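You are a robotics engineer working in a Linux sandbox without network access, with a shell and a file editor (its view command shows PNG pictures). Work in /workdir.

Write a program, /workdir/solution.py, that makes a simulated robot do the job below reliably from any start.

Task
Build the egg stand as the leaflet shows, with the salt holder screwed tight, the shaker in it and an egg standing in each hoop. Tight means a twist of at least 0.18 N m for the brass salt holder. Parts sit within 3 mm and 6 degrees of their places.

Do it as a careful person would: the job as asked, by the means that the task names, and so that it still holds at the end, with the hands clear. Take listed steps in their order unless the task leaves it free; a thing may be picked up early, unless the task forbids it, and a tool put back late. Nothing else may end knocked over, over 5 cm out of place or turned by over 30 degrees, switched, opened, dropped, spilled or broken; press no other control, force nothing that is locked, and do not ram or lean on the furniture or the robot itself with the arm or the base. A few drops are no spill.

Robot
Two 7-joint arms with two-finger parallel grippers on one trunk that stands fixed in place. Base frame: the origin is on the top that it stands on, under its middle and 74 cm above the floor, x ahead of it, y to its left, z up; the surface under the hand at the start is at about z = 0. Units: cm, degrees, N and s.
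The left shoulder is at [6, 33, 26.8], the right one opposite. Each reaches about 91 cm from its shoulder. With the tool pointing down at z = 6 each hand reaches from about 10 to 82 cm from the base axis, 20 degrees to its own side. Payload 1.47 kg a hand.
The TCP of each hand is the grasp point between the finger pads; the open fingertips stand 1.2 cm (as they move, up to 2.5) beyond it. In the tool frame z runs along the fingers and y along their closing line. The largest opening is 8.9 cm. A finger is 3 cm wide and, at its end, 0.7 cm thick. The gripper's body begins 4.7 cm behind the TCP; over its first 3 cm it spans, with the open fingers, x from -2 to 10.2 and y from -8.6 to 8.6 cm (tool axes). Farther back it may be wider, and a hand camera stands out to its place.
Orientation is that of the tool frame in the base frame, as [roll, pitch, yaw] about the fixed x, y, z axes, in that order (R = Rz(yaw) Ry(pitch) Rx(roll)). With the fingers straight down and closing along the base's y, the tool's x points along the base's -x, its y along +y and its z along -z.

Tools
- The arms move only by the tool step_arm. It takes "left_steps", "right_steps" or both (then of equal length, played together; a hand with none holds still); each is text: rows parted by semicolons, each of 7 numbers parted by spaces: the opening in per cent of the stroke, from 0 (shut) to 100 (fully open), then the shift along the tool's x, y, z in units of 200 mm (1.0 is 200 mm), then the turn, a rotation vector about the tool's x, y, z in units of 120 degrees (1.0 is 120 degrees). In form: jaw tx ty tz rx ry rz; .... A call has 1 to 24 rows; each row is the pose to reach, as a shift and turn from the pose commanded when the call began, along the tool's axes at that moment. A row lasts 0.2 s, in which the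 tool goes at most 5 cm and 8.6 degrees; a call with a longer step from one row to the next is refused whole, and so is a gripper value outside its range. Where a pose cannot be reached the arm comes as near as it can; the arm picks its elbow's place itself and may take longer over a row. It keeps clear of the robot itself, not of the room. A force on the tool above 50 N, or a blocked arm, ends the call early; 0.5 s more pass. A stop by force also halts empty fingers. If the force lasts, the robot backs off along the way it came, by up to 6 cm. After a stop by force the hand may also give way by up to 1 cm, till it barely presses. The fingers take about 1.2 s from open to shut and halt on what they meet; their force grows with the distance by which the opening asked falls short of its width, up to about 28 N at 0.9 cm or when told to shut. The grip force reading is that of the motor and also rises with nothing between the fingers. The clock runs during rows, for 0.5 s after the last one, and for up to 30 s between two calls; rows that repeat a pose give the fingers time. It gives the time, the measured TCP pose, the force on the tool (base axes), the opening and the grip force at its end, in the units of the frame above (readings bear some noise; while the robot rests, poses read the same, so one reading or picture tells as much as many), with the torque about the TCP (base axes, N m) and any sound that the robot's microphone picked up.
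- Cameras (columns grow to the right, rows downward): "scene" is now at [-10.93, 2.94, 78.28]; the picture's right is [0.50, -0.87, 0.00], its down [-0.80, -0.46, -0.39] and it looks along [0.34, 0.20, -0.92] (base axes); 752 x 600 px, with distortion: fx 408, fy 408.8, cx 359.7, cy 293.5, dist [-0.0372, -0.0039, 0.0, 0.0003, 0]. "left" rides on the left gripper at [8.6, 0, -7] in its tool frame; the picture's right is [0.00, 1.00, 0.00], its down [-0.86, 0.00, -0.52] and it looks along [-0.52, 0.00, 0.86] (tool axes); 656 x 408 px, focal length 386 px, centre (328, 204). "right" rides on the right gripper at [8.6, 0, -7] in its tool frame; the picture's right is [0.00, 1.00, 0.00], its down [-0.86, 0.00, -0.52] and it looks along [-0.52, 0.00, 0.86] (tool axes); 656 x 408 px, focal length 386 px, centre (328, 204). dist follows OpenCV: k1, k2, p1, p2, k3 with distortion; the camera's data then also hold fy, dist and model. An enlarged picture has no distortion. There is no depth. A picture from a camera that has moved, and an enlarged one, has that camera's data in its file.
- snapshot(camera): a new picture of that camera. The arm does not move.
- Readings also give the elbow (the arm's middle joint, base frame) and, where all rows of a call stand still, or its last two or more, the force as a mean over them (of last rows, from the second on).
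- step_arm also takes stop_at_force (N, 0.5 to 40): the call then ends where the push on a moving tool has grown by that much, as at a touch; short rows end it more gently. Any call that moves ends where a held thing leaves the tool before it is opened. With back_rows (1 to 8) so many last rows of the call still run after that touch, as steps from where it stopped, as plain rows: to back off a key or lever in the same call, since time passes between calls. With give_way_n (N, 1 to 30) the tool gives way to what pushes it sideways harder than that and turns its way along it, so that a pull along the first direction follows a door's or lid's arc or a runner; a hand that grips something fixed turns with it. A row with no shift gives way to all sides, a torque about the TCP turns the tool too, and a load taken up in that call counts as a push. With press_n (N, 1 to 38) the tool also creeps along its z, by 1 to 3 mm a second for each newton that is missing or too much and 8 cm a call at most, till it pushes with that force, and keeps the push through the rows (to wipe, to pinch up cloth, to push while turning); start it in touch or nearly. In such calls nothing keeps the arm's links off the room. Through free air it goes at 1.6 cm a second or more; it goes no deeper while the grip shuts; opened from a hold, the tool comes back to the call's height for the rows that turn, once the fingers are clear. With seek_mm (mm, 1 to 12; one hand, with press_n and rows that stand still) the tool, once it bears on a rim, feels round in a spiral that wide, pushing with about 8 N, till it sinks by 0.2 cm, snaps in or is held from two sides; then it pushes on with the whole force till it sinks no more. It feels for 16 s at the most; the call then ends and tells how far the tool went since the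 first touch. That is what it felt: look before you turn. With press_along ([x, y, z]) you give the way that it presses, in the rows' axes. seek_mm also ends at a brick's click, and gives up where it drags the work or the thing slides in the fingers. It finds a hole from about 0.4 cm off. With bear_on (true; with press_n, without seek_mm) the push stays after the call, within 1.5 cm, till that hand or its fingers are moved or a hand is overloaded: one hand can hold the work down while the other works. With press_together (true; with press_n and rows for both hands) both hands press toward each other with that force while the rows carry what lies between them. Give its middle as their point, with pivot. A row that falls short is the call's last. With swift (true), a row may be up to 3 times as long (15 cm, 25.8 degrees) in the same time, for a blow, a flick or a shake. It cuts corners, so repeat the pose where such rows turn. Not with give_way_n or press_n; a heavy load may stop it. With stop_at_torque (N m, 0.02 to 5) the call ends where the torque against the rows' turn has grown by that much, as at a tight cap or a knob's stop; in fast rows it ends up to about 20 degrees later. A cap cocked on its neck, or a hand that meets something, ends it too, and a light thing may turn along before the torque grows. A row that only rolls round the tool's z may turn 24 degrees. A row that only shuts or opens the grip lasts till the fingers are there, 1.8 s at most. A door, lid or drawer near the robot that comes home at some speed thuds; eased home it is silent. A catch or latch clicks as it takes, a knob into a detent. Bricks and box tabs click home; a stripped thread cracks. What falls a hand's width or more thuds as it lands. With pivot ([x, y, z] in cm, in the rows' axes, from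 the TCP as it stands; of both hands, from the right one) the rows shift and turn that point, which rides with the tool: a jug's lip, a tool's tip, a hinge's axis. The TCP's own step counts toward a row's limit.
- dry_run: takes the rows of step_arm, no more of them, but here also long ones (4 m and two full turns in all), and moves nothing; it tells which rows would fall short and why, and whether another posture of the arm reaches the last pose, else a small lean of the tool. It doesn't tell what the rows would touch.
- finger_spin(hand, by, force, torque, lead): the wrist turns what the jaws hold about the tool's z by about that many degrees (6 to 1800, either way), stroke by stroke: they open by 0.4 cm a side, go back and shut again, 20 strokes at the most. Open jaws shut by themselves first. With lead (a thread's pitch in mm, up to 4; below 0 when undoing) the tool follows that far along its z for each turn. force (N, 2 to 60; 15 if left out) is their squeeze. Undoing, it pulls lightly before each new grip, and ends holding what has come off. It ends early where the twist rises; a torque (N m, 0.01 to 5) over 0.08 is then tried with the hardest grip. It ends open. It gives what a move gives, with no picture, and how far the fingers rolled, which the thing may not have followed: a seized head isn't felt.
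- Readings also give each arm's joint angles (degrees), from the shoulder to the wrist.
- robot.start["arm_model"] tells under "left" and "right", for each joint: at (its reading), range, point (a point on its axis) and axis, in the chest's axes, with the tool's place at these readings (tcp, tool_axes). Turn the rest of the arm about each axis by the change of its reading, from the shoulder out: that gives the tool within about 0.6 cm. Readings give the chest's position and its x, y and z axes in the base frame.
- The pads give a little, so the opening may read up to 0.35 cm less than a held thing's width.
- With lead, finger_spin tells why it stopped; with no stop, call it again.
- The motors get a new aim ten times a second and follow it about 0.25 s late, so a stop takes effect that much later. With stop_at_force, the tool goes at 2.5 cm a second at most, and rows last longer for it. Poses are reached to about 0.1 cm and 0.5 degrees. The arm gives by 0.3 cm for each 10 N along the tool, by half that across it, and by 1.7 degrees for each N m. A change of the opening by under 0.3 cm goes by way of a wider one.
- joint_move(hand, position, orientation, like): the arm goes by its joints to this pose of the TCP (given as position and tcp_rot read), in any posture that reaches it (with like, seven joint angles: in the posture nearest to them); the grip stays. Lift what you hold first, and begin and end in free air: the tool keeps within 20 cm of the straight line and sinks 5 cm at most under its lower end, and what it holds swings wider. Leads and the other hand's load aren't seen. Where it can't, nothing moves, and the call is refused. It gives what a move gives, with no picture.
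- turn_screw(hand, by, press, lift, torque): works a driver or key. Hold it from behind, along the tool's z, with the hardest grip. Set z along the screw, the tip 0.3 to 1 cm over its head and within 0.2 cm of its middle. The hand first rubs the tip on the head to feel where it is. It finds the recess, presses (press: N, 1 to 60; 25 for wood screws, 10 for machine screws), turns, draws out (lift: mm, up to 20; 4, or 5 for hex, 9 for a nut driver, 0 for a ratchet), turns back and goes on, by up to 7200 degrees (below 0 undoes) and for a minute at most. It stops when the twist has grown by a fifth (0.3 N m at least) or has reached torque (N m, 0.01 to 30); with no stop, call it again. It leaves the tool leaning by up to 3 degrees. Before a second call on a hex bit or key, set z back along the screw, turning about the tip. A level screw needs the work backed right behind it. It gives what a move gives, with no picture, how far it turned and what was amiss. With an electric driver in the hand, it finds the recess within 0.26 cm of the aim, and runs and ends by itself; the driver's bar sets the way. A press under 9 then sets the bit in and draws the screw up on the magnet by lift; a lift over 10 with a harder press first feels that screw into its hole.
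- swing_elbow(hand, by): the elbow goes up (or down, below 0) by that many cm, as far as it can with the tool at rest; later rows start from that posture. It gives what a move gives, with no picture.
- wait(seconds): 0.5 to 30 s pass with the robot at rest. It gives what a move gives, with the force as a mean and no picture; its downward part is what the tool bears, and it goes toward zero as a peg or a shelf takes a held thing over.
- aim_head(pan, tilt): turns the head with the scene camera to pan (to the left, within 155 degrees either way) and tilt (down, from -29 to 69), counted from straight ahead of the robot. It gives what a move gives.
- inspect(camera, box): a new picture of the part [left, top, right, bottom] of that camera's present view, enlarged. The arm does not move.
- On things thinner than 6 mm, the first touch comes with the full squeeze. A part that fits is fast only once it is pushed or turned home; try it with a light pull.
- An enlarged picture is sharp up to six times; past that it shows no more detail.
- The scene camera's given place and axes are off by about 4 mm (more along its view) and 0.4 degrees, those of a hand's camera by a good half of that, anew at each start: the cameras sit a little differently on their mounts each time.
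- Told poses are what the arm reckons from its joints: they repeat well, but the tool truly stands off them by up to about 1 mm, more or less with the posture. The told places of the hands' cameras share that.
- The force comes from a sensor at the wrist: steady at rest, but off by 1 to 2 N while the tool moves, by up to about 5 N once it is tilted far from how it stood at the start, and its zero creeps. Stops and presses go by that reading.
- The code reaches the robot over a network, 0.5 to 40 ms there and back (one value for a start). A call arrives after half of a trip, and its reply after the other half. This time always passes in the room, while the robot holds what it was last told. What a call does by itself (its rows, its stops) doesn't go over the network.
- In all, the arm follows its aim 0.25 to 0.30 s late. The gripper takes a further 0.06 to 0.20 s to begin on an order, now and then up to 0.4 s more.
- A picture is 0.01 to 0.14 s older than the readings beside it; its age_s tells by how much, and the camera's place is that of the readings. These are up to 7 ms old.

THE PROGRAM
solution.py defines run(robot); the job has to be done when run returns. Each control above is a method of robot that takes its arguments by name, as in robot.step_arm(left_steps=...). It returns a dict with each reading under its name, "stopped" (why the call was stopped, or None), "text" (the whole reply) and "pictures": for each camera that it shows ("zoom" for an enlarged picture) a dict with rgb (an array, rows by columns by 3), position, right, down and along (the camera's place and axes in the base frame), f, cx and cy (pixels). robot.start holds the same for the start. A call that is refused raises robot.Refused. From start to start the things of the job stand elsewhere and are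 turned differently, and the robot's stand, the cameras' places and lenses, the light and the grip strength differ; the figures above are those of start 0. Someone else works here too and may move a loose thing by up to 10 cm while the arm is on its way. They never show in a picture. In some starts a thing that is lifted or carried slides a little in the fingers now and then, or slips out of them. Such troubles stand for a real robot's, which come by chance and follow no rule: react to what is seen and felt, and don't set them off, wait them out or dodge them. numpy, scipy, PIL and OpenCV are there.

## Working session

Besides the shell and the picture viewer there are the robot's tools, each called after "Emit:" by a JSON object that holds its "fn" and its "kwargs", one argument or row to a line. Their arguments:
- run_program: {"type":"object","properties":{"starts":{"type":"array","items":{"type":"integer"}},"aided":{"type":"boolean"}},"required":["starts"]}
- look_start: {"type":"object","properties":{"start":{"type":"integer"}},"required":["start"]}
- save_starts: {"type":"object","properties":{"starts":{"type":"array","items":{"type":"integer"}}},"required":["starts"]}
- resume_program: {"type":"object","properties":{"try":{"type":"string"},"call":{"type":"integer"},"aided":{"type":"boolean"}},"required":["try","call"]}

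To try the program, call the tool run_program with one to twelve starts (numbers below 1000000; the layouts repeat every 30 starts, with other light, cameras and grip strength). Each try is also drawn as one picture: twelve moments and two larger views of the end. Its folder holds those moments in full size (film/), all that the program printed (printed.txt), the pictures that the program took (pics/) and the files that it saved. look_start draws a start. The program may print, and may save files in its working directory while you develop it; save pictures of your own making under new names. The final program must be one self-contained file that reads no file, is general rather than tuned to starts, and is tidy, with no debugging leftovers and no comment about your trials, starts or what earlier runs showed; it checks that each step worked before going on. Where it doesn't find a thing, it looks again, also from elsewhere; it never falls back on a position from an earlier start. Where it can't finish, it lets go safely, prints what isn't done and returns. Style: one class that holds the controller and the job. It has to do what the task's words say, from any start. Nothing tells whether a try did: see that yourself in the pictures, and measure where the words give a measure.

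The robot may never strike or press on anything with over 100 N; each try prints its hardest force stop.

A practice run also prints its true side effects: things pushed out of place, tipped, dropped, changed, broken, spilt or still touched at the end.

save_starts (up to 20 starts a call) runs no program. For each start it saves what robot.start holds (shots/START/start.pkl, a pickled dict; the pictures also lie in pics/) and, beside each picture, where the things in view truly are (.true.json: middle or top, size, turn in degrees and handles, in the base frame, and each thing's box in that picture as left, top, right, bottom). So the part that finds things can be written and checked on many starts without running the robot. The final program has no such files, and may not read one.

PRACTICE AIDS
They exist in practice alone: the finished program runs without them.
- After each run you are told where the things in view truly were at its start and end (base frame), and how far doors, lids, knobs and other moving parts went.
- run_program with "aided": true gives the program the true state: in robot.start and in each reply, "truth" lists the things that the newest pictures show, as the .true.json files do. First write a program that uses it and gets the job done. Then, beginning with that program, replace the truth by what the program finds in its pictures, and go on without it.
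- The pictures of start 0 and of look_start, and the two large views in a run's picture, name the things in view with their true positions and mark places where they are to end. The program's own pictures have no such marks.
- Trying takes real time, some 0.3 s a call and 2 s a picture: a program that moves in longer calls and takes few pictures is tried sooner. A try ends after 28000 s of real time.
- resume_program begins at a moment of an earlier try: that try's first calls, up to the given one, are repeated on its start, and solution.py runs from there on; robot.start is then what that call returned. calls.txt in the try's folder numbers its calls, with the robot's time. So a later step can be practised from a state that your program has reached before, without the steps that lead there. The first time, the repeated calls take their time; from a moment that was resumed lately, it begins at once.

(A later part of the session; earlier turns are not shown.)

```bash
cd /workdir && ls && wc -l src/*.py dev/*.py && cat src/a_head.py src/b_shapes.py src/c_vision.py
```

```text
dev
pics
runs
shots
solution.py
src
start0
view
    60 src/a_head.py
   102 src/b_shapes.py
   191 src/c_vision.py
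   265 src/d_detect.py
   225 src/e_motion.py
   322 src/g_job.py
   150 src/h_work.py
    72 dev/base.py
    78 dev/bundle.py
    33 dev/collect.py
    19 dev/follow.py
    33 dev/kin.py
    49 dev/lib.py
    83 dev/log.py
     9 dev/mont.py
    42 dev/plan_test.py
    23 dev/shape_data.py
    16 dev/t1.py
    18 dev/t2.py
    12 dev/t3.py
    12 dev/t4.py
    29 dev/t5.py
    21 dev/t6.py
    14 dev/vis0.py
  1878 total
"""Builds the egg stand of the leaflet with the two arms, guided by the hand cameras.

Lengths are in cm, angles in degrees, forces in N; places are in the robot's base frame.
"""
import math
from types import SimpleNamespace as Record

import cv2
import numpy as np
from scipy import ndimage
from scipy.spatial.transform import Rotation

UP = np.array([0.0, 0.0, 1.0])
HANDS = ("left", "right")


# ---------------------------------------------------------------- small geometry

def unit(v):
    return v / np.maximum(np.linalg.norm(v, axis=-1, keepdims=True), 1e-9)


def wrap(angle):
    return (angle + 180.0) % 360.0 - 180.0


def turn(vector):
    """Rotation matrix of a rotation vector given in degrees."""
    return Rotation.from_rotvec(vector, degrees=True).as_matrix()


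def heading(angle):
    a = np.radians(angle)
    return np.stack([np.cos(a), np.sin(a), np.zeros_like(a)], -1)


def bearing(v):
    return np.degrees(np.arctan2(v[..., 1], v[..., 0]))


def angle_between(a, b):
    return np.degrees(np.arccos(np.clip(np.sum(unit(a) * unit(b), -1), -1.0, 1.0)))


def shortest_turn(a, b):
    """The least rotation that takes direction a to direction b."""
    axis = np.cross(a, b)
    if np.linalg.norm(axis) < 1e-9:
        axis = np.cross(a, [1.0, 0.3, 0.1])
    return turn(unit(axis) * angle_between(a, b))


def flat_distance(a, b):
    return np.linalg.norm((np.asarray(a) - np.asarray(b))[..., :2], axis=-1)


def tool_axes(yaw, tilt=0.0):
    """Tool frame whose camera faces along yaw; tilt > 0 lifts the camera over the fingers."""
    angles = np.stack(np.broadcast_arrays(tilt, yaw), -1)
    return Rotation.from_euler("yz", angles, degrees=True).as_matrix() @ np.diag([-1.0, 1.0, -1.0])


# ---------------------------------------------------------------- the parts' shapes

def lathe(profile, creases, at=(0.0, 0.0, 0.0)):
    """A turned body. The profile (radius, height) runs from its underside over the outside
    to its top; creases lists the corners that show as an edge from any side."""
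    profile = np.array(profile, float)
    cell = 0.02
    solid = np.zeros((int(profile[:, 1].max() / cell) + 8, int(profile[:, 0].max() / cell) + 8), np.uint8)
    cv2.fillPoly(solid, [np.round(profile / cell).astype(np.int32) + [0, 3]], 1)
    solid = cv2.erode(solid, np.ones((3, 3), np.uint8))
    return Record(profile=profile, creases=list(creases), solid=solid > 0, cell=cell, at=np.array(at, float),
                  extent=float(np.hypot(2 * profile[:, 0].max(), profile[:, 1].max())))


def stem_body(h):
    return lathe([(0.44, 0.1), (0.54, 0), (1.2, 0), (1.2, 0.3), (1.05, 0.65), (1.05, h - 0.65), (1.2, h - 0.3),
                  (1.2, h), (0.54, h), (0.44, h - 0.1), (0.44, h - 0.2)], creases=(0, 2, 7, 9))


def egg_body():
    t = np.linspace(0.0, math.pi, 41)
    radius = 2.2 * np.sin(t) * (1 + 0.075 * np.cos(t))
    return lathe(np.stack([radius, 2.85 * (1 - np.cos(t))], 1), creases=())


ROD_TOP = 12.87
HOOP_CIRCLE, HOOP_INNER, HOOP_OUTER, HOOP_HEIGHT = 6.2, 1.725, 2.255, 0.4
HOOP_PLACES = HOOP_CIRCLE * heading(np.arange(6) * 60.0)
HOOPS = [lathe([(HOOP_INNER, 0), (HOOP_OUTER, 0), (HOOP_OUTER, HOOP_HEIGHT), (HOOP_INNER, HOOP_HEIGHT)],
               creases=(2, 3), at=place) for place in HOOP_PLACES]

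# A part's frame has its origin in the middle of its underside and z along its axis.
PARTS = {
    "foot": Record(radius=6.75, height=ROD_TOP, bodies=[
        lathe([(0, 0), (6.75, 0), (6.75, 0.6), (0, 2.0)], creases=(2,)),
        lathe([(0, 2.0), (0.4, 2.0), (0.4, 12.7), (0.3, ROD_TOP), (0, ROD_TOP)], creases=(3,))]),
    "brass stem": Record(radius=1.2, height=3.4, bodies=[stem_body(3.4)]),
    "carrier": Record(radius=8.45, height=1.8, bodies=HOOPS + [
        lathe([(0.44, 0), (1.3, 0), (1.3, 1.8), (0.54, 1.8), (0.44, 1.7), (0.44, 1.6)], creases=(2, 4))]),
    "black stem": Record(radius=1.2, height=4.6, bodies=[stem_body(4.6)]),
    "holder": Record(radius=2.05, height=3.6, bodies=[
        lathe([(0.4, 0), (1.1, 0), (1.1, 1.4), (2.05, 1.4), (2.05, 3.6), (1.845, 3.6), (1.845, 1.7), (0, 1.7),
               (0, 1.0), (0.4, 1.0)], creases=(0, 1, 3, 4, 5))]),
    "shaker": Record(radius=1.6, height=6.3, bodies=[
        lathe([(0, 0), (1.5, 0), (1.6, 0.15), (1.6, 4.4), (1.48, 4.77), (1.48, 5.58), (0.7, 6.28), (0, 6.28)],
              creases=(1, 4, 5))]),
    "egg": Record(radius=2.2, height=5.7, bodies=[egg_body()]),
}


def is_inside(body, points):
    points = points - body.at
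    row = np.round(points[..., 2] / body.cell).astype(int) + 3
    col = np.round(np.hypot(points[..., 0], points[..., 1]) / body.cell).astype(int)
    return body.solid[row.clip(0, body.solid.shape[0] - 1), col.clip(0, body.solid.shape[1] - 1)]


def body_edges(body, eye, gap):
    """Points about gap apart on the outline and creases of a body, with the edges' directions."""
    eye = eye - body.at
    far, facing = max(math.hypot(eye[0], eye[1]), 1e-6), math.atan2(eye[1], eye[0])
    r, h = body.profile.T
    dr, dh = np.diff(r), np.diff(h)
    points, along = [], []
    for i in np.flatnonzero(r > 0.05):
        phi = np.linspace(0, 2 * math.pi, max(12, int(2 * math.pi * r[i] / gap)), endpoint=False)
        if i not in body.creases:
            if not 0 < i < len(r) - 1:
                continue
            lit = [dh[k] * (far * np.cos(phi - facing) - r[i]) - dr[k] * (eye[2] - h[i]) > 0 for k in (i - 1, i)]
            phi = phi[lit[0] != lit[1]]
        points.append(np.stack([r[i] * np.cos(phi), r[i] * np.sin(phi), np.full(len(phi), h[i])], 1))
        along.append(np.stack([-np.sin(phi), np.cos(phi), np.zeros(len(phi))], 1))
        if i not in body.creases and not body.creases:
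            normal = np.stack([np.cos(phi) * (dh[i - 1] + dh[i]), np.sin(phi) * (dh[i - 1] + dh[i]),
                               np.full(len(phi), -dr[i - 1] - dr[i])], 1)
            along[-1] = unit(np.cross(normal, points[-1] - eye))
    for i in np.flatnonzero(np.abs(dh) > 1e-6):
        cosine = (r[i] + dr[i] / dh[i] * (eye[2] - h[i])) / far
        length = math.hypot(dr[i], dh[i])
        if abs(cosine) < 1:
            count = max(1, round(length / gap))
            t = (np.arange(count) + 0.5) / count
            for phi in facing + np.array([1, -1]) * math.acos(cosine):
                out = np.array([math.cos(phi), math.sin(phi), 0.0])
                line = np.outer(r[i] + t * dr[i], out) + np.outer(h[i] + t * dh[i], UP)
                points.append(line)
                along.append(unit(np.cross(out * dh[i] - UP * dr[i], line - eye)))
    return np.concatenate(points) + body.at, np.concatenate(along)


def part_edges(bodies, origin, axes, eye, gap):
    """The edges of a part that are in sight from eye: points and directions in the base frame."""
    eye = axes.T @ (eye - origin)
    found = [body_edges(body, eye, gap) for body in bodies]
    points, along = (np.concatenate(column) for column in zip(*found))
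    reach = max(body.extent for body in bodies)
    rays = points[:, None] + unit(eye - points)[:, None] * np.geomspace(0.08, reach, 40)[:, None]
    clear = ~np.any([is_inside(body, rays).any(1) for body in bodies], 0)
    return origin + points[clear] @ axes.T, along[clear] @ axes.T


# ---------------------------------------------------------------- pictures

CAMERA_PLACE = np.array([8.6, 0.0, -7.0])
CAMERA_AXES = np.array([[0.0, -0.8563, -0.5165], [1.0, 0.0, 0.0], [0.0, -0.5165, 0.8563]])
CAMERA_SIZE, CAMERA_FOCAL = np.array([656, 408]), 386.0


def fingertip(width):
    """How far the fingertips stand beyond the TCP at this opening."""
    return math.sqrt(5.5 ** 2 - (width / 2 - 0.9) ** 2) - 3.0


def make_view(picture, tcp, tool, width, mount):
    """A picture with its camera's pose, put right by mount (shift and turn in the camera's axes)."""
    axes = Rotation.from_matrix(np.stack([picture[k] for k in ("right", "down", "along")], 1)).as_matrix()
    tone = cv2.GaussianBlur(np.log(picture["rgb"].astype(np.float32) + 20), (0, 0), 1.0)
    grey = tone.mean(2, keepdims=True)
    view = Record(rgb=picture["rgb"], tone=grey + 2.0 * (tone - grey), f=picture["f"], tcp=tcp, tool=tool,
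                  centre=np.array([picture["cx"], picture["cy"]]) - 0.5, size=np.array(tone.shape[1::-1]),
                  told=(np.array(picture["position"], float), axes), width=width, blocked_by=())
    set_mount(view, mount)
    return view


def set_mount(view, mount):
    eye, axes = view.told
    view.eye, view.axes = eye + axes @ mount[:3], axes @ turn(mount[3:])


def project(view, points):
    local = (points - view.eye) @ view.axes
    return view.centre + view.f * local[..., :2] / np.maximum(local[..., 2:], 1e-3)


def ray(view, pixels):
    flat = (np.asarray(pixels, float) - view.centre) / view.f
    return unit(np.concatenate([flat, np.ones_like(flat[..., :1])], -1) @ view.axes.T)


def on_level(view, pixels, z):
    """Where the rays through these pixels come down to height z."""
    way = ray(view, pixels)
    return view.eye + way * ((z - view.eye[2]) / np.minimum(way[..., 2], -1e-3))[..., None]


def behind_fingers(view, points):
    eye = view.tool.T @ (view.eye - view.tcp)
    way = (points - view.eye) @ view.tool
    way = np.where(np.abs(way) < 1e-9, 1e-9, way)
    tip, gap = fingertip(view.width), view.width / 2
    hidden = np.zeros(points.shape[:-1], bool)
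    for half, inner, outer, end in ((1.75, gap - 0.1, gap + 0.85, tip + 0.15), (1.1, gap, gap + 1.55, tip - 0.7),
                                    (1.8, gap - 0.1, gap + 2.4, tip - 3.5)):
        for side in (1, -1):
            t = (np.array([[-half, side * inner, -6.0], [half, side * outer, end]]) - eye) / way[..., None, :]
            enter, leave = t.min(-2).max(-1), t.max(-2).min(-1)
            hidden |= (enter < leave) & (enter < 1.0) & (leave > 0.0)
    return hidden


def in_sight(view, points, border=3):
    pixels = project(view, points)
    shown = np.all((pixels > border) & (pixels < view.size - 1 - border), -1) & ~behind_fingers(view, points)
    for *centre, radius in view.blocked_by:
        way, to_ball = points - view.eye, np.array(centre) - view.eye
        nearest = np.clip(way @ to_ball / np.sum(way ** 2, -1), 0.0, 1.0)
        shown &= np.linalg.norm(way * nearest[..., None] - to_ball, axis=-1) > radius
    return shown


def past(view, balls):
    """The same view, without what lies behind some balls."""
    return Record(**{**vars(view), "blocked_by": balls})


def sample(image, pixels):
    """The image's values at any array of pixel places."""
    flat = pixels.reshape(-1, 2).astype(np.float32)
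    padded = np.zeros(((len(flat) // 512 + 1) * 512, 2), np.float32)
    padded[:len(flat)] = flat
    values = cv2.remap(image, padded.reshape(-1, 512, 2), None, cv2.INTER_LINEAR, borderMode=cv2.BORDER_REPLICATE)
    return values.reshape(len(padded), *image.shape[2:])[:len(flat)].reshape(pixels.shape[:-1] + image.shape[2:])


# ---------------------------------------------------------------- fitting shapes to edges

def visible_edges(view, bodies, origin, axes, spacing=5.0):
    """Edge points of a part in a view: place, direction across the edge, pixel, and pixels per cm."""
    gap = max(spacing * np.linalg.norm(origin - view.eye) / view.f, 0.06)
    points, along = part_edges(bodies, origin, axes, view.eye, gap)
    keep = in_sight(view, points)
    points, along = points[keep], along[keep]
    across = unit(np.cross(along, points - view.eye))
    pixels = project(view, points)
    run = unit(project(view, points + 0.01 * along) - pixels)
    normal = run[:, ::-1] * [1, -1]
    scale = np.sum((project(view, points + 0.01 * across) - pixels) * normal, 1) / 0.01
    return Record(points=points, across=across, pixels=pixels, run=run, normal=normal * np.sign(scale)[:, None],
                  scale=np.abs(scale))


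def edge_profiles(view, edges, reach):
    """Edge strength along each point's normal, for whole pixel offsets from -reach to reach."""
    steps = np.arange(-reach - 1, reach + 2)
    pixels = (edges.pixels[:, None, None] + edges.normal[:, None, None] * steps[:, None, None]
              + edges.run[:, None, None] * np.array([-2.0, 0.0, 2.0])[:, None])
    tone = sample(view.tone, pixels).mean(2)
    return np.linalg.norm(tone[:, 2:] - tone[:, :-2], axis=-1)


def nearest_edges(view, edges, reach):
    """Offset in pixels from each point to the best edge near it, and that edge's clearness (0 to 1)."""
    strength = edge_profiles(view, edges, reach + 1)
    inner = strength[:, 1:-1]
    steps = np.arange(-reach, reach + 1)
    peak = (inner >= strength[:, :-2]) & (inner >= strength[:, 2:])
    best = np.argmax(peak * np.sqrt(inner) * np.exp(-0.8 * (steps / reach) ** 2), 1)
    rows = np.arange(len(best))
    before, here, after = (strength[rows, best + k] for k in range(3))
    offset = steps[best] + (0.5 * (after - before) / np.maximum(2 * here - before - after, 1e-6)).clip(-0.5, 0.5)
    return offset, peak[rows, best] * np.clip((here - 0.04) / 0.12, 0.0, 1.0)


def best_shift(view, bodies, origin, axes, span):
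    """Slides a part's edges over the picture by up to span cm; gives the best pixel shift and its score."""
    edges = visible_edges(view, bodies, origin, axes, spacing=8.0)
    if len(edges.points) < 8:
        return np.zeros(2), 0.0
    shrink = max(1.0, np.median(edges.scale) / 25.0)
    tone = cv2.resize(view.tone, None, fx=1 / shrink, fy=1 / shrink, interpolation=cv2.INTER_AREA)
    reach = int(span * np.median(edges.scale) / shrink) + 1
    slopes = [np.pad(cv2.Sobel(tone, cv2.CV_32F, *d) / 4, ((reach + 1,) * 2, (reach + 1,) * 2, (0, 0)))
              for d in ((1, 0), (0, 1))]
    score = np.zeros((2 * reach + 1, 2 * reach + 1), np.float32)
    for (u, v), normal in zip(np.round((edges.pixels + 0.5) / shrink - 0.5).astype(int) + 1, edges.normal):
        dx, dy = (s[v:v + 2 * reach + 1, u:u + 2 * reach + 1] for s in slopes)
        across = np.linalg.norm(dx * normal[0] + dy * normal[1], axis=-1)
        along = np.linalg.norm(dx * normal[1] - dy * normal[0], axis=-1)
        score += np.clip((across - along) / 0.25, 0.0, 1.0)
    row, col = np.unravel_index(np.argmax(score), score.shape)
    return (np.array([col, row]) - reach) * shrink, float(score[row, col]) / len(edges.points)


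def fit_shape(views, bodies, origin, axes, spread, reach=0.4, frame=np.eye(3), pivot=0.0, mount=None):
    """Moves a part until its edges lie on those in the views.

    spread gives how far it may be off: three shifts and three turns about the axes of frame, the
    turns about the point pivot cm up its axis. With a mount, that is refined too, in place.
    Gives origin, axes and the share of the edge points that found an edge.
    """
    sigma = np.array(spread, float).clip(1e-4)
    if mount is not None:
        sigma = np.concatenate([sigma, [0.3, 0.3, 0.3, 0.4, 0.4, 0.4]])
    state = np.zeros(len(sigma))
    middle, first_axes, support = origin + pivot * axes[:, 2], axes, 0.0
    for window in np.geomspace(reach, min(reach, 0.04), 6):
        rows, misses, weights, widths = [], [], [], []
        for view in views:
            edges = visible_edges(view, bodies, origin, axes)
            if len(edges.points) < 4:
                continue
            pixels = max(2, int(round(window * np.median(edges.scale))))
            offset, clearness = nearest_edges(view, edges, pixels)
            row = [edges.across @ frame,
                   np.radians(np.cross(edges.points - origin - pivot * axes[:, 2], edges.across)) @ frame]
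            if mount is not None:
                row += [-edges.across @ view.axes,
                        -np.radians(np.cross(edges.points - view.eye, edges.across)) @ view.axes]
            rows.append(np.hstack(row))
            misses.append(offset / edges.scale)
            weights.append(clearness)
            widths.append(max(1.0, pixels / 3) / edges.scale)
        if not rows:
            return origin, axes, 0.0
        rows, misses, weights, widths = (np.concatenate(a) for a in (rows, misses, weights, widths))
        step = np.zeros(len(sigma))
        for slack in (4.0, 2.0, 1.0, 1.0):
            fitting = 1 / (1 + ((misses - rows @ step) / (slack * widths)) ** 2) ** 2
            weighted = rows.T * (0.2 * weights * fitting / widths ** 2)
            step = np.linalg.solve(weighted @ rows + np.diag(sigma ** -2.0), weighted @ misses - state / sigma ** 2)
        support = float(np.mean(weights * (np.abs(misses - rows @ step) < 1.5 * widths)))
        state += step
        axes = turn(frame @ state[3:6]) @ first_axes
        origin = middle + frame @ state[:3] - pivot * axes[:, 2]
        if mount is not None:
            mount += step[6:]
            for view in views:
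                set_mount(view, mount)
    return origin, axes, support
```

```bash
cd /workdir && cat src/d_detect.py src/e_motion.py
```

```text
# ---------------------------------------------------------------- finding things

LEAFLET_WIDTH, LEAFLET_DEPTH, LEAFLET_HEIGHT, LEAFLET_LEAN = 42.0, 19.3, 26.5, 14.1
SHOULDERS = np.array([[6.0, 33.0, 0.0], [6.0, -33.0, 0.0]])
MAP_CELL = 0.25
MAP = np.stack(np.meshgrid(np.arange(-14, 76, MAP_CELL), np.arange(-75, 90, MAP_CELL), [0.0], indexing="ij"), -1)[:, :, 0]
COLOUR_OF = {"egg": "shell", "brass stem": "brass", "holder": "brass", "black stem": "dark", "shaker": "steel",
             "foot": "steel", "carrier": "steel"}


def ramp(x, start, end):
    return np.clip((x - start) / (end - start), 0.0, 1.0)


def disc(outer, inner=-1.0):
    """An averaging kernel on the map: a disc or a ring."""
    steps = np.arange(-int(outer / MAP_CELL), int(outer / MAP_CELL) + 1) * MAP_CELL
    radius = np.hypot(*np.meshgrid(steps, steps))
    kernel = ((radius <= outer) & (radius > inner)).astype(np.float32)
    return kernel / kernel.sum()


def chroma(view):
    """Per pixel: log red over green, log green over blue, log green."""
    level = np.log(cv2.GaussianBlur(view.rgb.astype(np.float32), (0, 0), 1.0) + 4)
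    return np.stack([level[..., 0] - level[..., 1], level[..., 1] - level[..., 2], level[..., 1]], -1)


def table_colour(views):
    """The wood's chroma as one camera sees it."""
    points = MAP[::6, ::6].reshape(-1, 3)
    points = points[(points[:, 0] > 0) & (points[:, 0] < 50)]
    seen = np.concatenate([sample(chroma(v), project(v, points[in_sight(v, points)])) for v in views])
    return np.median(seen[seen[:, 1] > np.median(seen[:, 1]) - 0.15], 0)


def paint(view, wood):
    """Adds to a view how much each pixel looks like each material."""
    red, yellow, level = np.moveaxis(chroma(view) - wood.astype(np.float32), -1, 0)
    hue = cv2.GaussianBlur(red - 0.55 * yellow, (0, 0), 1.0)
    plain = (np.abs(hue) < 0.045) & (np.abs(yellow) < 0.18)
    if plain.mean() > 0.2:
        hue -= np.median(hue[plain])
    table = ramp(np.abs(hue), 0.06, 0.03) * ramp(yellow, -0.22, -0.13) * ramp(yellow, 0.28, 0.16)
    weight, weighted = (cv2.blur(m, (61, 61)) for m in (table + 1e-3, table * level))
    light = level - weighted / weight
    view.colours = {
        "table": table * ramp(light, -0.9, -0.6),
        "shell": ramp(hue, 0.025, 0.06) * ramp(hue, 0.3, 0.2) * ramp(yellow, -0.25, -0.15) * ramp(light, -1.2, -0.8),
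        "brass": ramp(yellow, 0.14, 0.28) * ramp(hue, 0.06, 0.0) * ramp(red - 0.1 * yellow, -0.05, 0.02),
        "steel": ramp(yellow, -0.11, -0.22) * ramp(hue, 0.16, 0.1),
        "dark": ramp(light, -0.25, -0.6) * ramp(yellow, 0.35, 0.15) * ramp(hue, 0.15, 0.09)}


def leaflet_corners(leaflet):
    section = [(0, 0), (LEAFLET_DEPTH, 0), (LEAFLET_LEAN, LEAFLET_HEIGHT)]
    corners = [(back, side * LEAFLET_WIDTH / 2, z) for back, z in section for side in (1, -1)]
    return leaflet.origin + np.array(corners) @ leaflet.axes.T


def seen_map(view, colour, z, leaflet=None):
    """One material's share over the map at height z, and where the view shows that map."""
    points = MAP + z * UP
    coarse = in_sight(view, points[::2, ::2]).astype(np.uint8)
    valid = cv2.resize(coarse, MAP.shape[1::-1], interpolation=cv2.INTER_NEAREST) > 0
    pixels = project(view, points)
    if leaflet is not None:
        corners = leaflet_corners(leaflet)
        if np.all((corners - view.eye) @ view.axes[:, 2] > 1.0):
            cover = np.zeros(view.size[::-1], np.float32)
            cv2.fillConvexPoly(cover, cv2.convexHull(project(view, corners).astype(np.int32)), 1.0)
            valid &= sample(cover, pixels) < 0.5
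        back, side, _ = np.moveaxis((points - leaflet.origin) @ leaflet.axes, -1, 0)
        valid &= (back < 0) | (np.abs(side) > LEAFLET_WIDTH / 2)
    return sample(view.colours[colour], pixels) * valid, valid


def peaks(score, least, apart, most):
    """The highest places of a score over the map, as (score, place)."""
    top = (score >= ndimage.maximum_filter(score, int(2 * apart / MAP_CELL) + 1)) & (score > least)
    found = []
    for value, place in sorted(zip(score[top], MAP[top]), key=lambda item: -item[0]):
        if len(found) < most and all(flat_distance(place, other) > apart for _, other in found):
            found.append((float(value), place))
    return found


def on_robot(places):
    near_arm = flat_distance(places[..., None, :], SHOULDERS).min(-1) < 6.5
    return near_arm | (flat_distance(places, np.zeros(3)) < 5.2)


def pooled_map(views, colour, z, leaflet=None):
    shares, valid = (np.array(a) for a in zip(*(seen_map(view, colour, z, leaflet) for view in views)))
    return (shares.sum(0) / valid.sum(0).clip(1)).astype(np.float32), valid.any(0)


def bare_table(views):
    """Where any view shows the table's wood, and where any view looks at all."""
    shares, valid = (np.array(a) for a in zip(*(seen_map(view, "table", 0.0) for view in views)))
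    return shares.max(0), valid.any(0)


def find_leaflet(views, near):
    """The leaflet nearest to a place, found by its lower front edge and two ends."""
    bare, seen = bare_table(views)
    signed = ((0.5 - bare) * seen).astype(np.float32)
    steps = np.arange(-100, 101) * MAP_CELL
    grid = np.stack(np.meshgrid(steps, steps, [0.0], indexing="ij"), -1)[:, :, 0]
    best = (0.0, None)
    for yaw in np.arange(-20.0, 21.0, 2.0):
        back, side, _ = np.moveaxis(grid @ turn(yaw * UP), -1, 0)
        inside = (back > 0) & (back < 3) & (np.abs(side) < LEAFLET_WIDTH / 2)
        around = (back > -2) & (back < 3) & (np.abs(side) < LEAFLET_WIDTH / 2 + 2) & ~inside
        score = cv2.filter2D(signed, -1, (inside / inside.sum() - around / around.sum()).astype(np.float32))
        for value, place in peaks(score * (flat_distance(MAP, near) < 42), 0.5, 10.0, 1):
            if value > best[0]:
                best = (value, Record(origin=place, axes=turn(yaw * UP)))
    return best[1]


def candidates(views, kind, leaflet):
    """Places on the table where the colours suggest a part of this kind, each with a yaw."""
    part, colour = PARTS[kind], COLOUR_OF[kind]
    if kind == "foot":
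        share, _ = pooled_map(views, colour, 0.5, leaflet)
        score = cv2.filter2D(share, -1, disc(6.4)) - cv2.filter2D(share, -1, disc(8.2, 7.1))
        return [(place, 0.0) for _, place in peaks(score * ~on_robot(MAP), 0.35, 6.0, 3)]
    if kind == "carrier":
        share, _ = pooled_map(views, colour, HOOP_HEIGHT, leaflet)
        hoop = cv2.filter2D(share, -1, disc(HOOP_OUTER, HOOP_INNER)) - cv2.filter2D(share, -1, disc(1.3))
        yaws = np.arange(0.0, 60.0, 3.0)
        scores = np.array([np.mean([np.roll(hoop, -np.round(p[:2] / MAP_CELL).astype(int), (0, 1))
                                    for p in HOOP_PLACES @ turn(yaw * UP).T], 0) for yaw in yaws])
        return [(place, yaws[scores[(slice(None), *map_cell(place))].argmax()])
                for _, place in peaks(scores.max(0), 0.15, 6.0, 2)]
    found = []
    for view in views:
        share, valid = seen_map(view, colour, part.height / 2, leaflet)
        score = (cv2.filter2D(share, -1, disc(0.9 * part.radius))
                 - cv2.filter2D(share, -1, disc(2 * part.radius + 0.8, 1.4 * part.radius + 0.4)))
        found += peaks(score * valid * ~on_robot(MAP), 0.3, part.radius, 8 if kind == "egg" else 4)
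    places = []
    for _, place in sorted(found, key=lambda item: -item[0]):
        if all(flat_distance(place, other) > 0.8 * part.radius for other in places):
            places.append(place)
    return [(place, 0.0) for place in places[:20 if kind == "egg" else 8]]


def map_cell(places):
    cells = np.round((places[..., :2] - MAP[0, 0, :2]) / MAP_CELL).astype(int)
    return tuple(np.moveaxis(cells.clip(0, np.array(MAP.shape[:2]) - 1), -1, 0))


def middle_of(thing):
    return thing.origin + thing.axes[:, 2] * PARTS[thing.kind].height / 2


def tilt_of(thing):
    return float(angle_between(thing.axes[:, 2], UP))


def colour_match(view, thing):
    """How well a view's colours bear a thing out (0 to 1), and how much bare table shows in its place."""
    part, share = PARTS[thing.kind], view.colours[COLOUR_OF[thing.kind]]
    ring = heading(np.arange(12) * 30.0)
    if thing.kind == "carrier":
        inner = (HOOP_PLACES[:, None] + ring * (HOOP_INNER + HOOP_OUTER) / 2).reshape(-1, 3) + HOOP_HEIGHT * UP
    elif thing.kind == "foot":
        inner = np.concatenate([ring * r + UP for r in (3.0, 5.5)])
    else:
        inner = np.concatenate([ring * 0.6 * part.radius + UP * t * part.height for t in (0.3, 0.5, 0.7)])
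    inner = thing.origin + inner @ thing.axes.T
    shown = in_sight(view, inner)
    if shown.mean() < 0.6:
        return None
    pixels = project(view, inner[shown])
    return float(sample(share, pixels).mean()), float(sample(view.colours["table"], pixels).mean())


def outline(view, thing, margin):
    """Pixels all round a thing, margin cm outside its outline; None if it is mostly out of sight."""
    edges = visible_edges(view, PARTS[thing.kind].bodies, thing.origin, thing.axes)
    if len(edges.points) < 8:
        return None
    ways = heading(np.arange(24) * 15.0)[:, :2]
    return edges.pixels[np.argmax(edges.pixels @ ways.T, 0)] + ways * (1.0 + margin * np.median(edges.scale))


def likeness(views, thing):
    """How well the colours in and round a thing's outline bear it out, from 0 to 1."""
    scores = []
    for view in views:
        inside, around = colour_match(view, thing), outline(view, thing, 0.45)
        if inside is None or around is None:
            scores.append(0.0)
        elif thing.kind in ("foot", "carrier"):
            scores.append(inside[0])
        else:
            same, table = (sample(view.colours[c], around).mean() for c in (COLOUR_OF[thing.kind], "table"))
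            apart = ramp(same, 0.7, 0.15) if thing.kind != "black stem" else ramp(table, 0.0, 0.5)
            scores.append(inside[0] * apart)
    return math.sqrt(np.mean(scores))


def resting_poses(kind, place, yaw):
    """The ways a part can rest with its middle over a place: standing first, then lying or upside down."""
    part = PARTS[kind]
    poses = [(turn(yaw * UP), part.height / 2)]
    if kind not in ("foot", "carrier"):
        lean = {"egg": 93.0}.get(kind, 90.0)
        ways = np.arange(0.0, 180.0 if "stem" in kind else 360.0, 30.0)
        poses += [(turn(way * UP) @ turn([0.0, lean, 0.0]), part.radius) for way in ways]
    if kind == "holder":
        poses.append((turn([180.0, 0.0, 0.0]), part.height / 2))
    return [Record(kind=kind, origin=np.array([*place[:2], z]) - axes[:, 2] * part.height / 2, axes=axes)
            for axes, z in poses]


def settle(views, thing, reach, free=False):
    """Fits a resting thing to the views; it keeps its height and lean unless free."""
    part = PARTS[thing.kind]
    spin = 10.0 if thing.kind == "carrier" or 5.0 < tilt_of(thing) < 175.0 else 0.0
    spread = [1.0, 1.0, 0.5, 20.0, 20.0, 20.0] if free else [1.0, 1.0, 0.08, 0.0, 0.0, spin]
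    origin, axes, support = fit_shape(views, part.bodies, thing.origin, thing.axes, spread, reach,
                                      pivot=part.height / 2)
    return Record(kind=thing.kind, origin=origin, axes=axes, support=support)


def recognise(views, kind, place, yaw):
    """The best resting pose of this kind of part near a place, with a score; None if the views deny it."""
    poses = resting_poses(kind, place, yaw)
    matches = [(view, colour_match(view, poses[0])) for view in views]
    matches = [(view, *match) for view, match in matches if match]
    showing = [view for view, share, _ in sorted(matches, key=lambda m: -m[1]) if share > 0.3][:3]
    if not showing or sum(table > 0.8 for _, _, table in matches) >= len(showing):
        return None

    def judged(pose, reach):
        thing = settle(showing, pose, reach)
        thing.score = thing.support * likeness(showing, thing)
        return thing

    best = judged(poses[0], 0.6)
    if best.score < 0.7:
        others = sorted(poses[1:], key=lambda pose: -sum(best_shift(v, PARTS[kind].bodies, pose.origin, pose.axes, 0.5)[1]
                                                         for v in showing))
        for other in (judged(pose, 0.6) for pose in others[:2]):
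            best = other if other.score > best.score + (0.05 if tilt_of(best) < 1.0 else 0.0) else best
    best.sightings = len(showing)
    return best


def find_things(views, kinds, leaflet):
    """All likely parts of these kinds in painted views, the surest first."""
    found = [recognise(views, kind, place, yaw) for kind in kinds for place, yaw in candidates(views, kind, leaflet)]
    things = []
    for thing in sorted((t for t in found if t is not None and t.score > 0.25), key=lambda t: -t.score):
        room = min(PARTS[thing.kind].radius, 2.2)
        if all(flat_distance(middle_of(thing), middle_of(other)) > 0.8 * (room + min(PARTS[other.kind].radius, 2.2))
               for other in things):
            things.append(thing)
    return things


# ---------------------------------------------------------------- the arms

FULL_OPENING = 8.89
SIDE = {"left": 1.0, "right": -1.0}
WRIST_BACK = 24.7


def arm_chain(model, chest):
    axes = unit(np.array(model["axis"], float))
    low, high = np.array(model["range"], float).T
    return Record(at=np.array(model["at"], float), low=low, high=high, points=np.array(model["point"]) + chest,
                  axes=axes, cross=np.array([np.cross(np.eye(3), a) for a in axes]),
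                  tcp=np.array(model["tcp"]) + chest,
                  tool=Rotation.from_matrix(np.array(model["tool_axes"]).T).as_matrix())


def forward(chain, postures):
    """TCP, tool axes, joint points and joint axes for each row of joint angles."""
    change = np.radians(np.atleast_2d(postures) - chain.at)[..., None, None]
    rot, shift = np.tile(np.eye(3), (len(change), 1, 1)), np.zeros((len(change), 3))
    points, axes = [], []
    for j, k in enumerate(chain.cross):
        points.append(rot @ chain.points[j] + shift)
        axes.append(rot @ chain.axes[j])
        rot = rot @ (np.eye(3) + np.sin(change[:, j]) * k + (1 - np.cos(change[:, j])) * (k @ k))
        shift = points[-1] - rot @ chain.points[j]
    return rot @ chain.tcp + shift, rot @ chain.tool, np.stack(points, 1), np.stack(axes, 1)


def inverse(chain, tcp, tool, seeds, rounds=30):
    """Joint angles for each pose, the third joint kept as in its seed; and whether they reach it."""
    q, free = np.array(np.atleast_2d(seeds), float), [0, 1, 3, 4, 5, 6]
    for _ in range(rounds):
        place, axes, points, hinges = forward(chain, q)
        twist = Rotation.from_matrix(tool @ axes.transpose(0, 2, 1)).as_rotvec()
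        miss = np.concatenate([tcp - place, 20 * twist], 1)
        slope = np.concatenate([np.cross(hinges, place[:, None] - points), 20 * hinges], 2)[:, free]
        step = np.linalg.solve(slope @ slope.transpose(0, 2, 1) + 2 * np.eye(6), slope @ miss[..., None])[..., 0]
        q[:, free] += np.degrees(step * np.minimum(1, 0.4 / np.abs(step).max(1).clip(1e-9))[:, None])
    return q, np.linalg.norm(miss, axis=1) < 0.1


def postures_for(chain, tcp, tool, swivel):
    """Elbow-up postures for these poses, with the upper arm rolled by swivel."""
    wrist = tcp - WRIST_BACK * tool[:, :, 2]
    out = bearing(wrist - chain.points[0])
    seeds = np.tile([0.0, 0.0, 0.0, 110.0, 0.0, 70.0, 0.0], (len(tcp), 1))
    sense = np.sign(chain.axes[0, 2])
    seeds[:, 0], seeds[:, 2] = sense * out - swivel, swivel
    seeds[:, 6] = -sense * wrap(bearing(tool[:, :, 1]) + 90 - out)
    q, reached = inverse(chain, tcp, tool, seeds)
    q[:, [0, 4, 6]] = wrap(q[:, [0, 4, 6]])
    return q, reached


def joint_room(chain, postures):
    return np.minimum(postures - chain.low, chain.high - postures).min(-1)


def hand_balls(width):
    """Balls (x, y, z, radius in the tool frame) that cover the gripper and its camera."""
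    tip, gap = fingertip(width), width / 2
    balls = []
    for side in (1, -1):
        balls += [(x, side * (gap + 0.35), tip - z, 0.37) for x in (-1.25, 0, 1.25) for z in (0.37, 1.2, 2.3, 3.5)]
        balls += [(x, side * (gap + 0.75), tip - z, 0.68) for x in (-0.3, 0.3) for z in (1.55, 2.6)]
        balls += [(x, side * (gap + 1.0), tip - 4.5, 1.1) for x in (-0.6, 0.6)]
        balls += [(0, side * (gap + 2.6), tip - 6.0, 1.1), (0, side * (gap + 3.6), tip - 7.5, 1.3)]
        balls += [(0, side * 3.0, -7.0, 2.6), (0, side * 2.2, -10.5, 3.3)]
    balls += [(0, 0, -7.0, 2.6), (0, 0, -14.0, 4.6), (0, 0, -18.5, 5.0), (0, 0, -23.0, 5.0)]
    balls += [(9.1, 0, -8.0, 2.0), (7.0, 0, -9.8, 1.1), (5.2, 0, -11.0, 1.1)]
    return np.array(balls, float)


def placed(balls, tcp, tool):
    """Balls given in the tool frame, for each of many tool poses."""
    centres = tcp[:, None] + balls[:, :3] @ tool.transpose(0, 2, 1)
    return np.concatenate([centres, np.broadcast_to(balls[:, 3:], centres.shape[:2] + (1,))], -1)


def link_balls(points):
    """Balls that cover an arm from the shoulder (the first) to the wrist (the last)."""
    shoulder, upper, elbow, wrist = (points[:, j] for j in (1, 2, 3, 5))
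    chain = [(shoulder, 9.5), (0.6 * shoulder + 0.4 * upper, 7.0), (0.3 * shoulder + 0.7 * upper, 6.5), (elbow, 9.5)]
    chain += [(elbow + t * (wrist - elbow), 7.5) for t in (0.25, 0.5, 0.75)] + [(wrist, 7.0)]
    return np.stack([np.concatenate([p, np.full((len(p), 1), r)], 1) for p, r in chain], 1)


def gap_between(a, b):
    """Least distance between two sets of balls, for each pose."""
    apart = np.linalg.norm(a[:, :, None, :3] - b[:, None, :, :3], axis=-1)
    return (apart - a[:, :, None, 3] - b[:, None, :, 3]).min((1, 2))


# ---------------------------------------------------------------- what stands in the way

def column(place, radius, top, bottom=-5.0, rounding=0.0):
    return (place[0], place[1], radius, bottom, top, rounding)


def robot_columns():
    """The two arms' bases, and the mast that carries the scene camera."""
    mast = [column((0.0, 0.0), 5.0, 4.8), column((0.0, 0.0), 4.6, 7.5), column((0.0, 0.0), 3.6, 12.0),
            column((5.0, 0.0), 3.2, 12.0, 9.0), column((6.8, 1.3), 1.7, 12.0, 9.0), column((6.8, -1.3), 1.7, 12.0, 9.0),
            column((-7.5, 0.0), 4.5, 14.0, 8.5)]
    mast += [column((1.0 - 0.155 * z, 0.0), 3.2, z + 8, z) for z in range(12, 70, 8)]
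    bases = [column(place + [x, 0, 0], radius, top) for place in SHOULDERS
             for x, radius, top in ((0, 6.4, 1.5), (0, 5.2, 22.0), (-7, 3.8, 8.0))]
    return mast + bases


def thing_columns(thing):
    part, z = PARTS[thing.kind], thing.origin[2]
    if thing.kind == "foot":
        return [column(thing.origin, radius, z + top) for radius, top in ((6.75, 1.0), (3.0, 2.0), (0.4, ROD_TOP))]
    if thing.kind == "carrier":
        hoops = thing.origin + HOOP_PLACES @ thing.axes.T
        return [column(thing.origin, 1.3, z + part.height)] + [column(p, HOOP_OUTER, p[2] + HOOP_HEIGHT) for p in hoops]
    if thing.kind == "egg":
        return [column(p, r, p[2] + r, rounding=r) for *p, r in thing_balls(thing)]
    if tilt_of(thing) < 10.0:
        return [column(thing.origin, part.radius, z + part.height)]
    return [column(p, r, p[2] + r, rounding=r / 2) for *p, r in thing_balls(thing)]


def thing_balls(thing):
    """Balls that about cover a part."""
    part = PARTS[thing.kind]
    if thing.kind == "carrier":
        balls = [(*place, HOOP_OUTER) for place in HOOP_PLACES] + [(0, 0, 0.9, 1.6)]
    elif thing.kind == "egg":
        balls = [(0, 0, 2.3, 2.25), (0, 0, 3.85, 1.85)]
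    else:
        balls = [(0, 0, t * part.height, 1.1 * part.radius) for t in (0.2, 0.5, 0.8)]
    return placed(np.array(balls, float), thing.origin[None], thing.axes[None])[0]


def column_gap(balls, columns):
    """Least distance from the balls of each pose to upright, rounded cylinders."""
    least = np.full(len(balls), 99.0)
    low, high = (balls[..., :3] - balls[..., 3:]).min((0, 1)) - 4, (balls[..., :3] + balls[..., 3:]).max((0, 1)) + 4
    for x, y, radius, bottom, top, rounding in columns:
        if top < low[2] or not (low[0] - radius < x < high[0] + radius and low[1] - radius < y < high[1] + radius):
            continue
        out = np.hypot(balls[..., 0] - x, balls[..., 1] - y) - radius + rounding
        over = np.maximum(balls[..., 2] - top, bottom - balls[..., 2]) + rounding
        gap = np.hypot(out.clip(0), over.clip(0)) + np.minimum(np.maximum(out, over), 0) - rounding
        least = np.minimum(least, (gap - balls[..., 3]).min(1))
    return least


def leaflet_gap(balls, leaflet):
    """Least distance from the balls of each pose to the leaflet, a wedge behind its lower front edge."""
    back, side, z = np.moveaxis((balls[..., :3] - leaflet.origin) @ leaflet.axes, -1, 0)
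    face = (z * LEAFLET_LEAN - back * LEAFLET_HEIGHT) / math.hypot(LEAFLET_LEAN, LEAFLET_HEIGHT)
    section = np.maximum(np.maximum(face, -back), np.maximum(z - LEAFLET_HEIGHT, back - LEAFLET_DEPTH))
    beside = np.abs(side) - LEAFLET_WIDTH / 2
    gap = np.hypot(section.clip(0), beside.clip(0)) + np.minimum(np.maximum(section, beside), 0)
    return (gap - balls[..., 3]).min(1)


# ---------------------------------------------------------------- grips

# at: the grip's height on the part; width: the part's there; clear: how far the fingers stay above its
# underside; squeeze: by how much the opening asked falls short of the width.
GRIPS = {
    "brass stem": Record(at=2.2, width=2.4, clear=0.6, squeeze=0.8),
    "carrier": Record(at=1.4, width=2.6, clear=0.75, squeeze=1.0),
    "black stem": Record(at=3.0, width=2.4, clear=0.6, squeeze=0.8),
    "holder": Record(at=2.5, width=4.1, clear=1.3, squeeze=0.8),
    "shaker": Record(at=3.6, width=3.2, clear=2.4, squeeze=0.6),
    "egg": Record(at=2.65, width=4.4, clear=1.3, squeeze=0.45),
}
OVERLAP, PAD_HALF = 1.0, 1.6


def grip_frames(thing):
    """The tool frames in which the fingers can close on a thing."""
    axis = thing.axes[:, 2]
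    yaws, tilts = bearing(axis) + np.arange(0.0, 360.0, 15.0), (-30.0, -15.0, 0.0, 15.0, 30.0, 45.0, 60.0)
    if thing.kind == "carrier":
        yaws, tilts = bearing(thing.axes[:, 0]) + np.arange(30.0, 360.0, 60.0), (-8.0, 0.0, 8.0)
    tools = tool_axes(*(a.ravel() for a in np.meshgrid(yaws, tilts)))
    return tools[np.abs(tools[:, :, 1] @ axis) < (0.4 if thing.kind == "egg" else 0.15)]


def grip_places(thing, tools):
    """The TCP for each tool frame that grips a thing."""
    grip, axis = GRIPS[thing.kind], thing.axes[:, 2]
    ends = thing.origin + grip.at * axis + OVERLAP * tools[:, :, 2]
    for way, least in ((axis, axis @ thing.origin + grip.clear), (UP, 0.25)):
        lowest = ends @ way - PAD_HALF * np.abs(tools[:, :, 0] @ way)
        ends = ends + (least - lowest).clip(0)[:, None] * way
    return ends - fingertip(grip.width) * tools[:, :, 2]


def approach_paths(tcps, tools, rise=6.5):
    """Ways in to grips: along the fingers, and the last bit straight down."""
    near, back = tcps + 1.5 * UP, tools[:, :, 2] * (rise / np.minimum(tools[:, 2:, 2], -0.7))
    return np.stack([near + back, near + back * 2 / 3, near + back / 3, near, tcps], 1)


def in_frame(thing, origin, axes):
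    """A thing's pose as seen from a frame."""
    return Record(kind=thing.kind, origin=axes.T @ (thing.origin - origin), axes=axes.T @ thing.axes)


def from_frame(thing, origin, axes):
    return Record(kind=thing.kind, origin=origin + axes @ thing.origin, axes=axes @ thing.axes)


def aimed_shift(tcps, tools, target):
    """The level shift, of 5 cm at most, that brings a target to the middle of the hand camera's view."""
    eyes, along = tcps + tools @ CAMERA_PLACE, tools @ CAMERA_AXES[:, 2]
    shift = target - eyes - along * (target[2] - eyes[:, 2:]) / np.minimum(along[:, 2:], -0.1)
    return unit(shift * [1, 1, 0]) * np.minimum(flat_distance(shift, np.zeros(3)), 5.0)[:, None]


def upright_frames(held, yaw):
    """The tool frames that hold a gripped thing upright."""
    level = tool_axes(yaw)
    tool = shortest_turn(level @ held.axes[:, 2], UP) @ level
    return turn(np.arange(0.0, 360.0, 15.0)[:, None] * UP) @ tool
```

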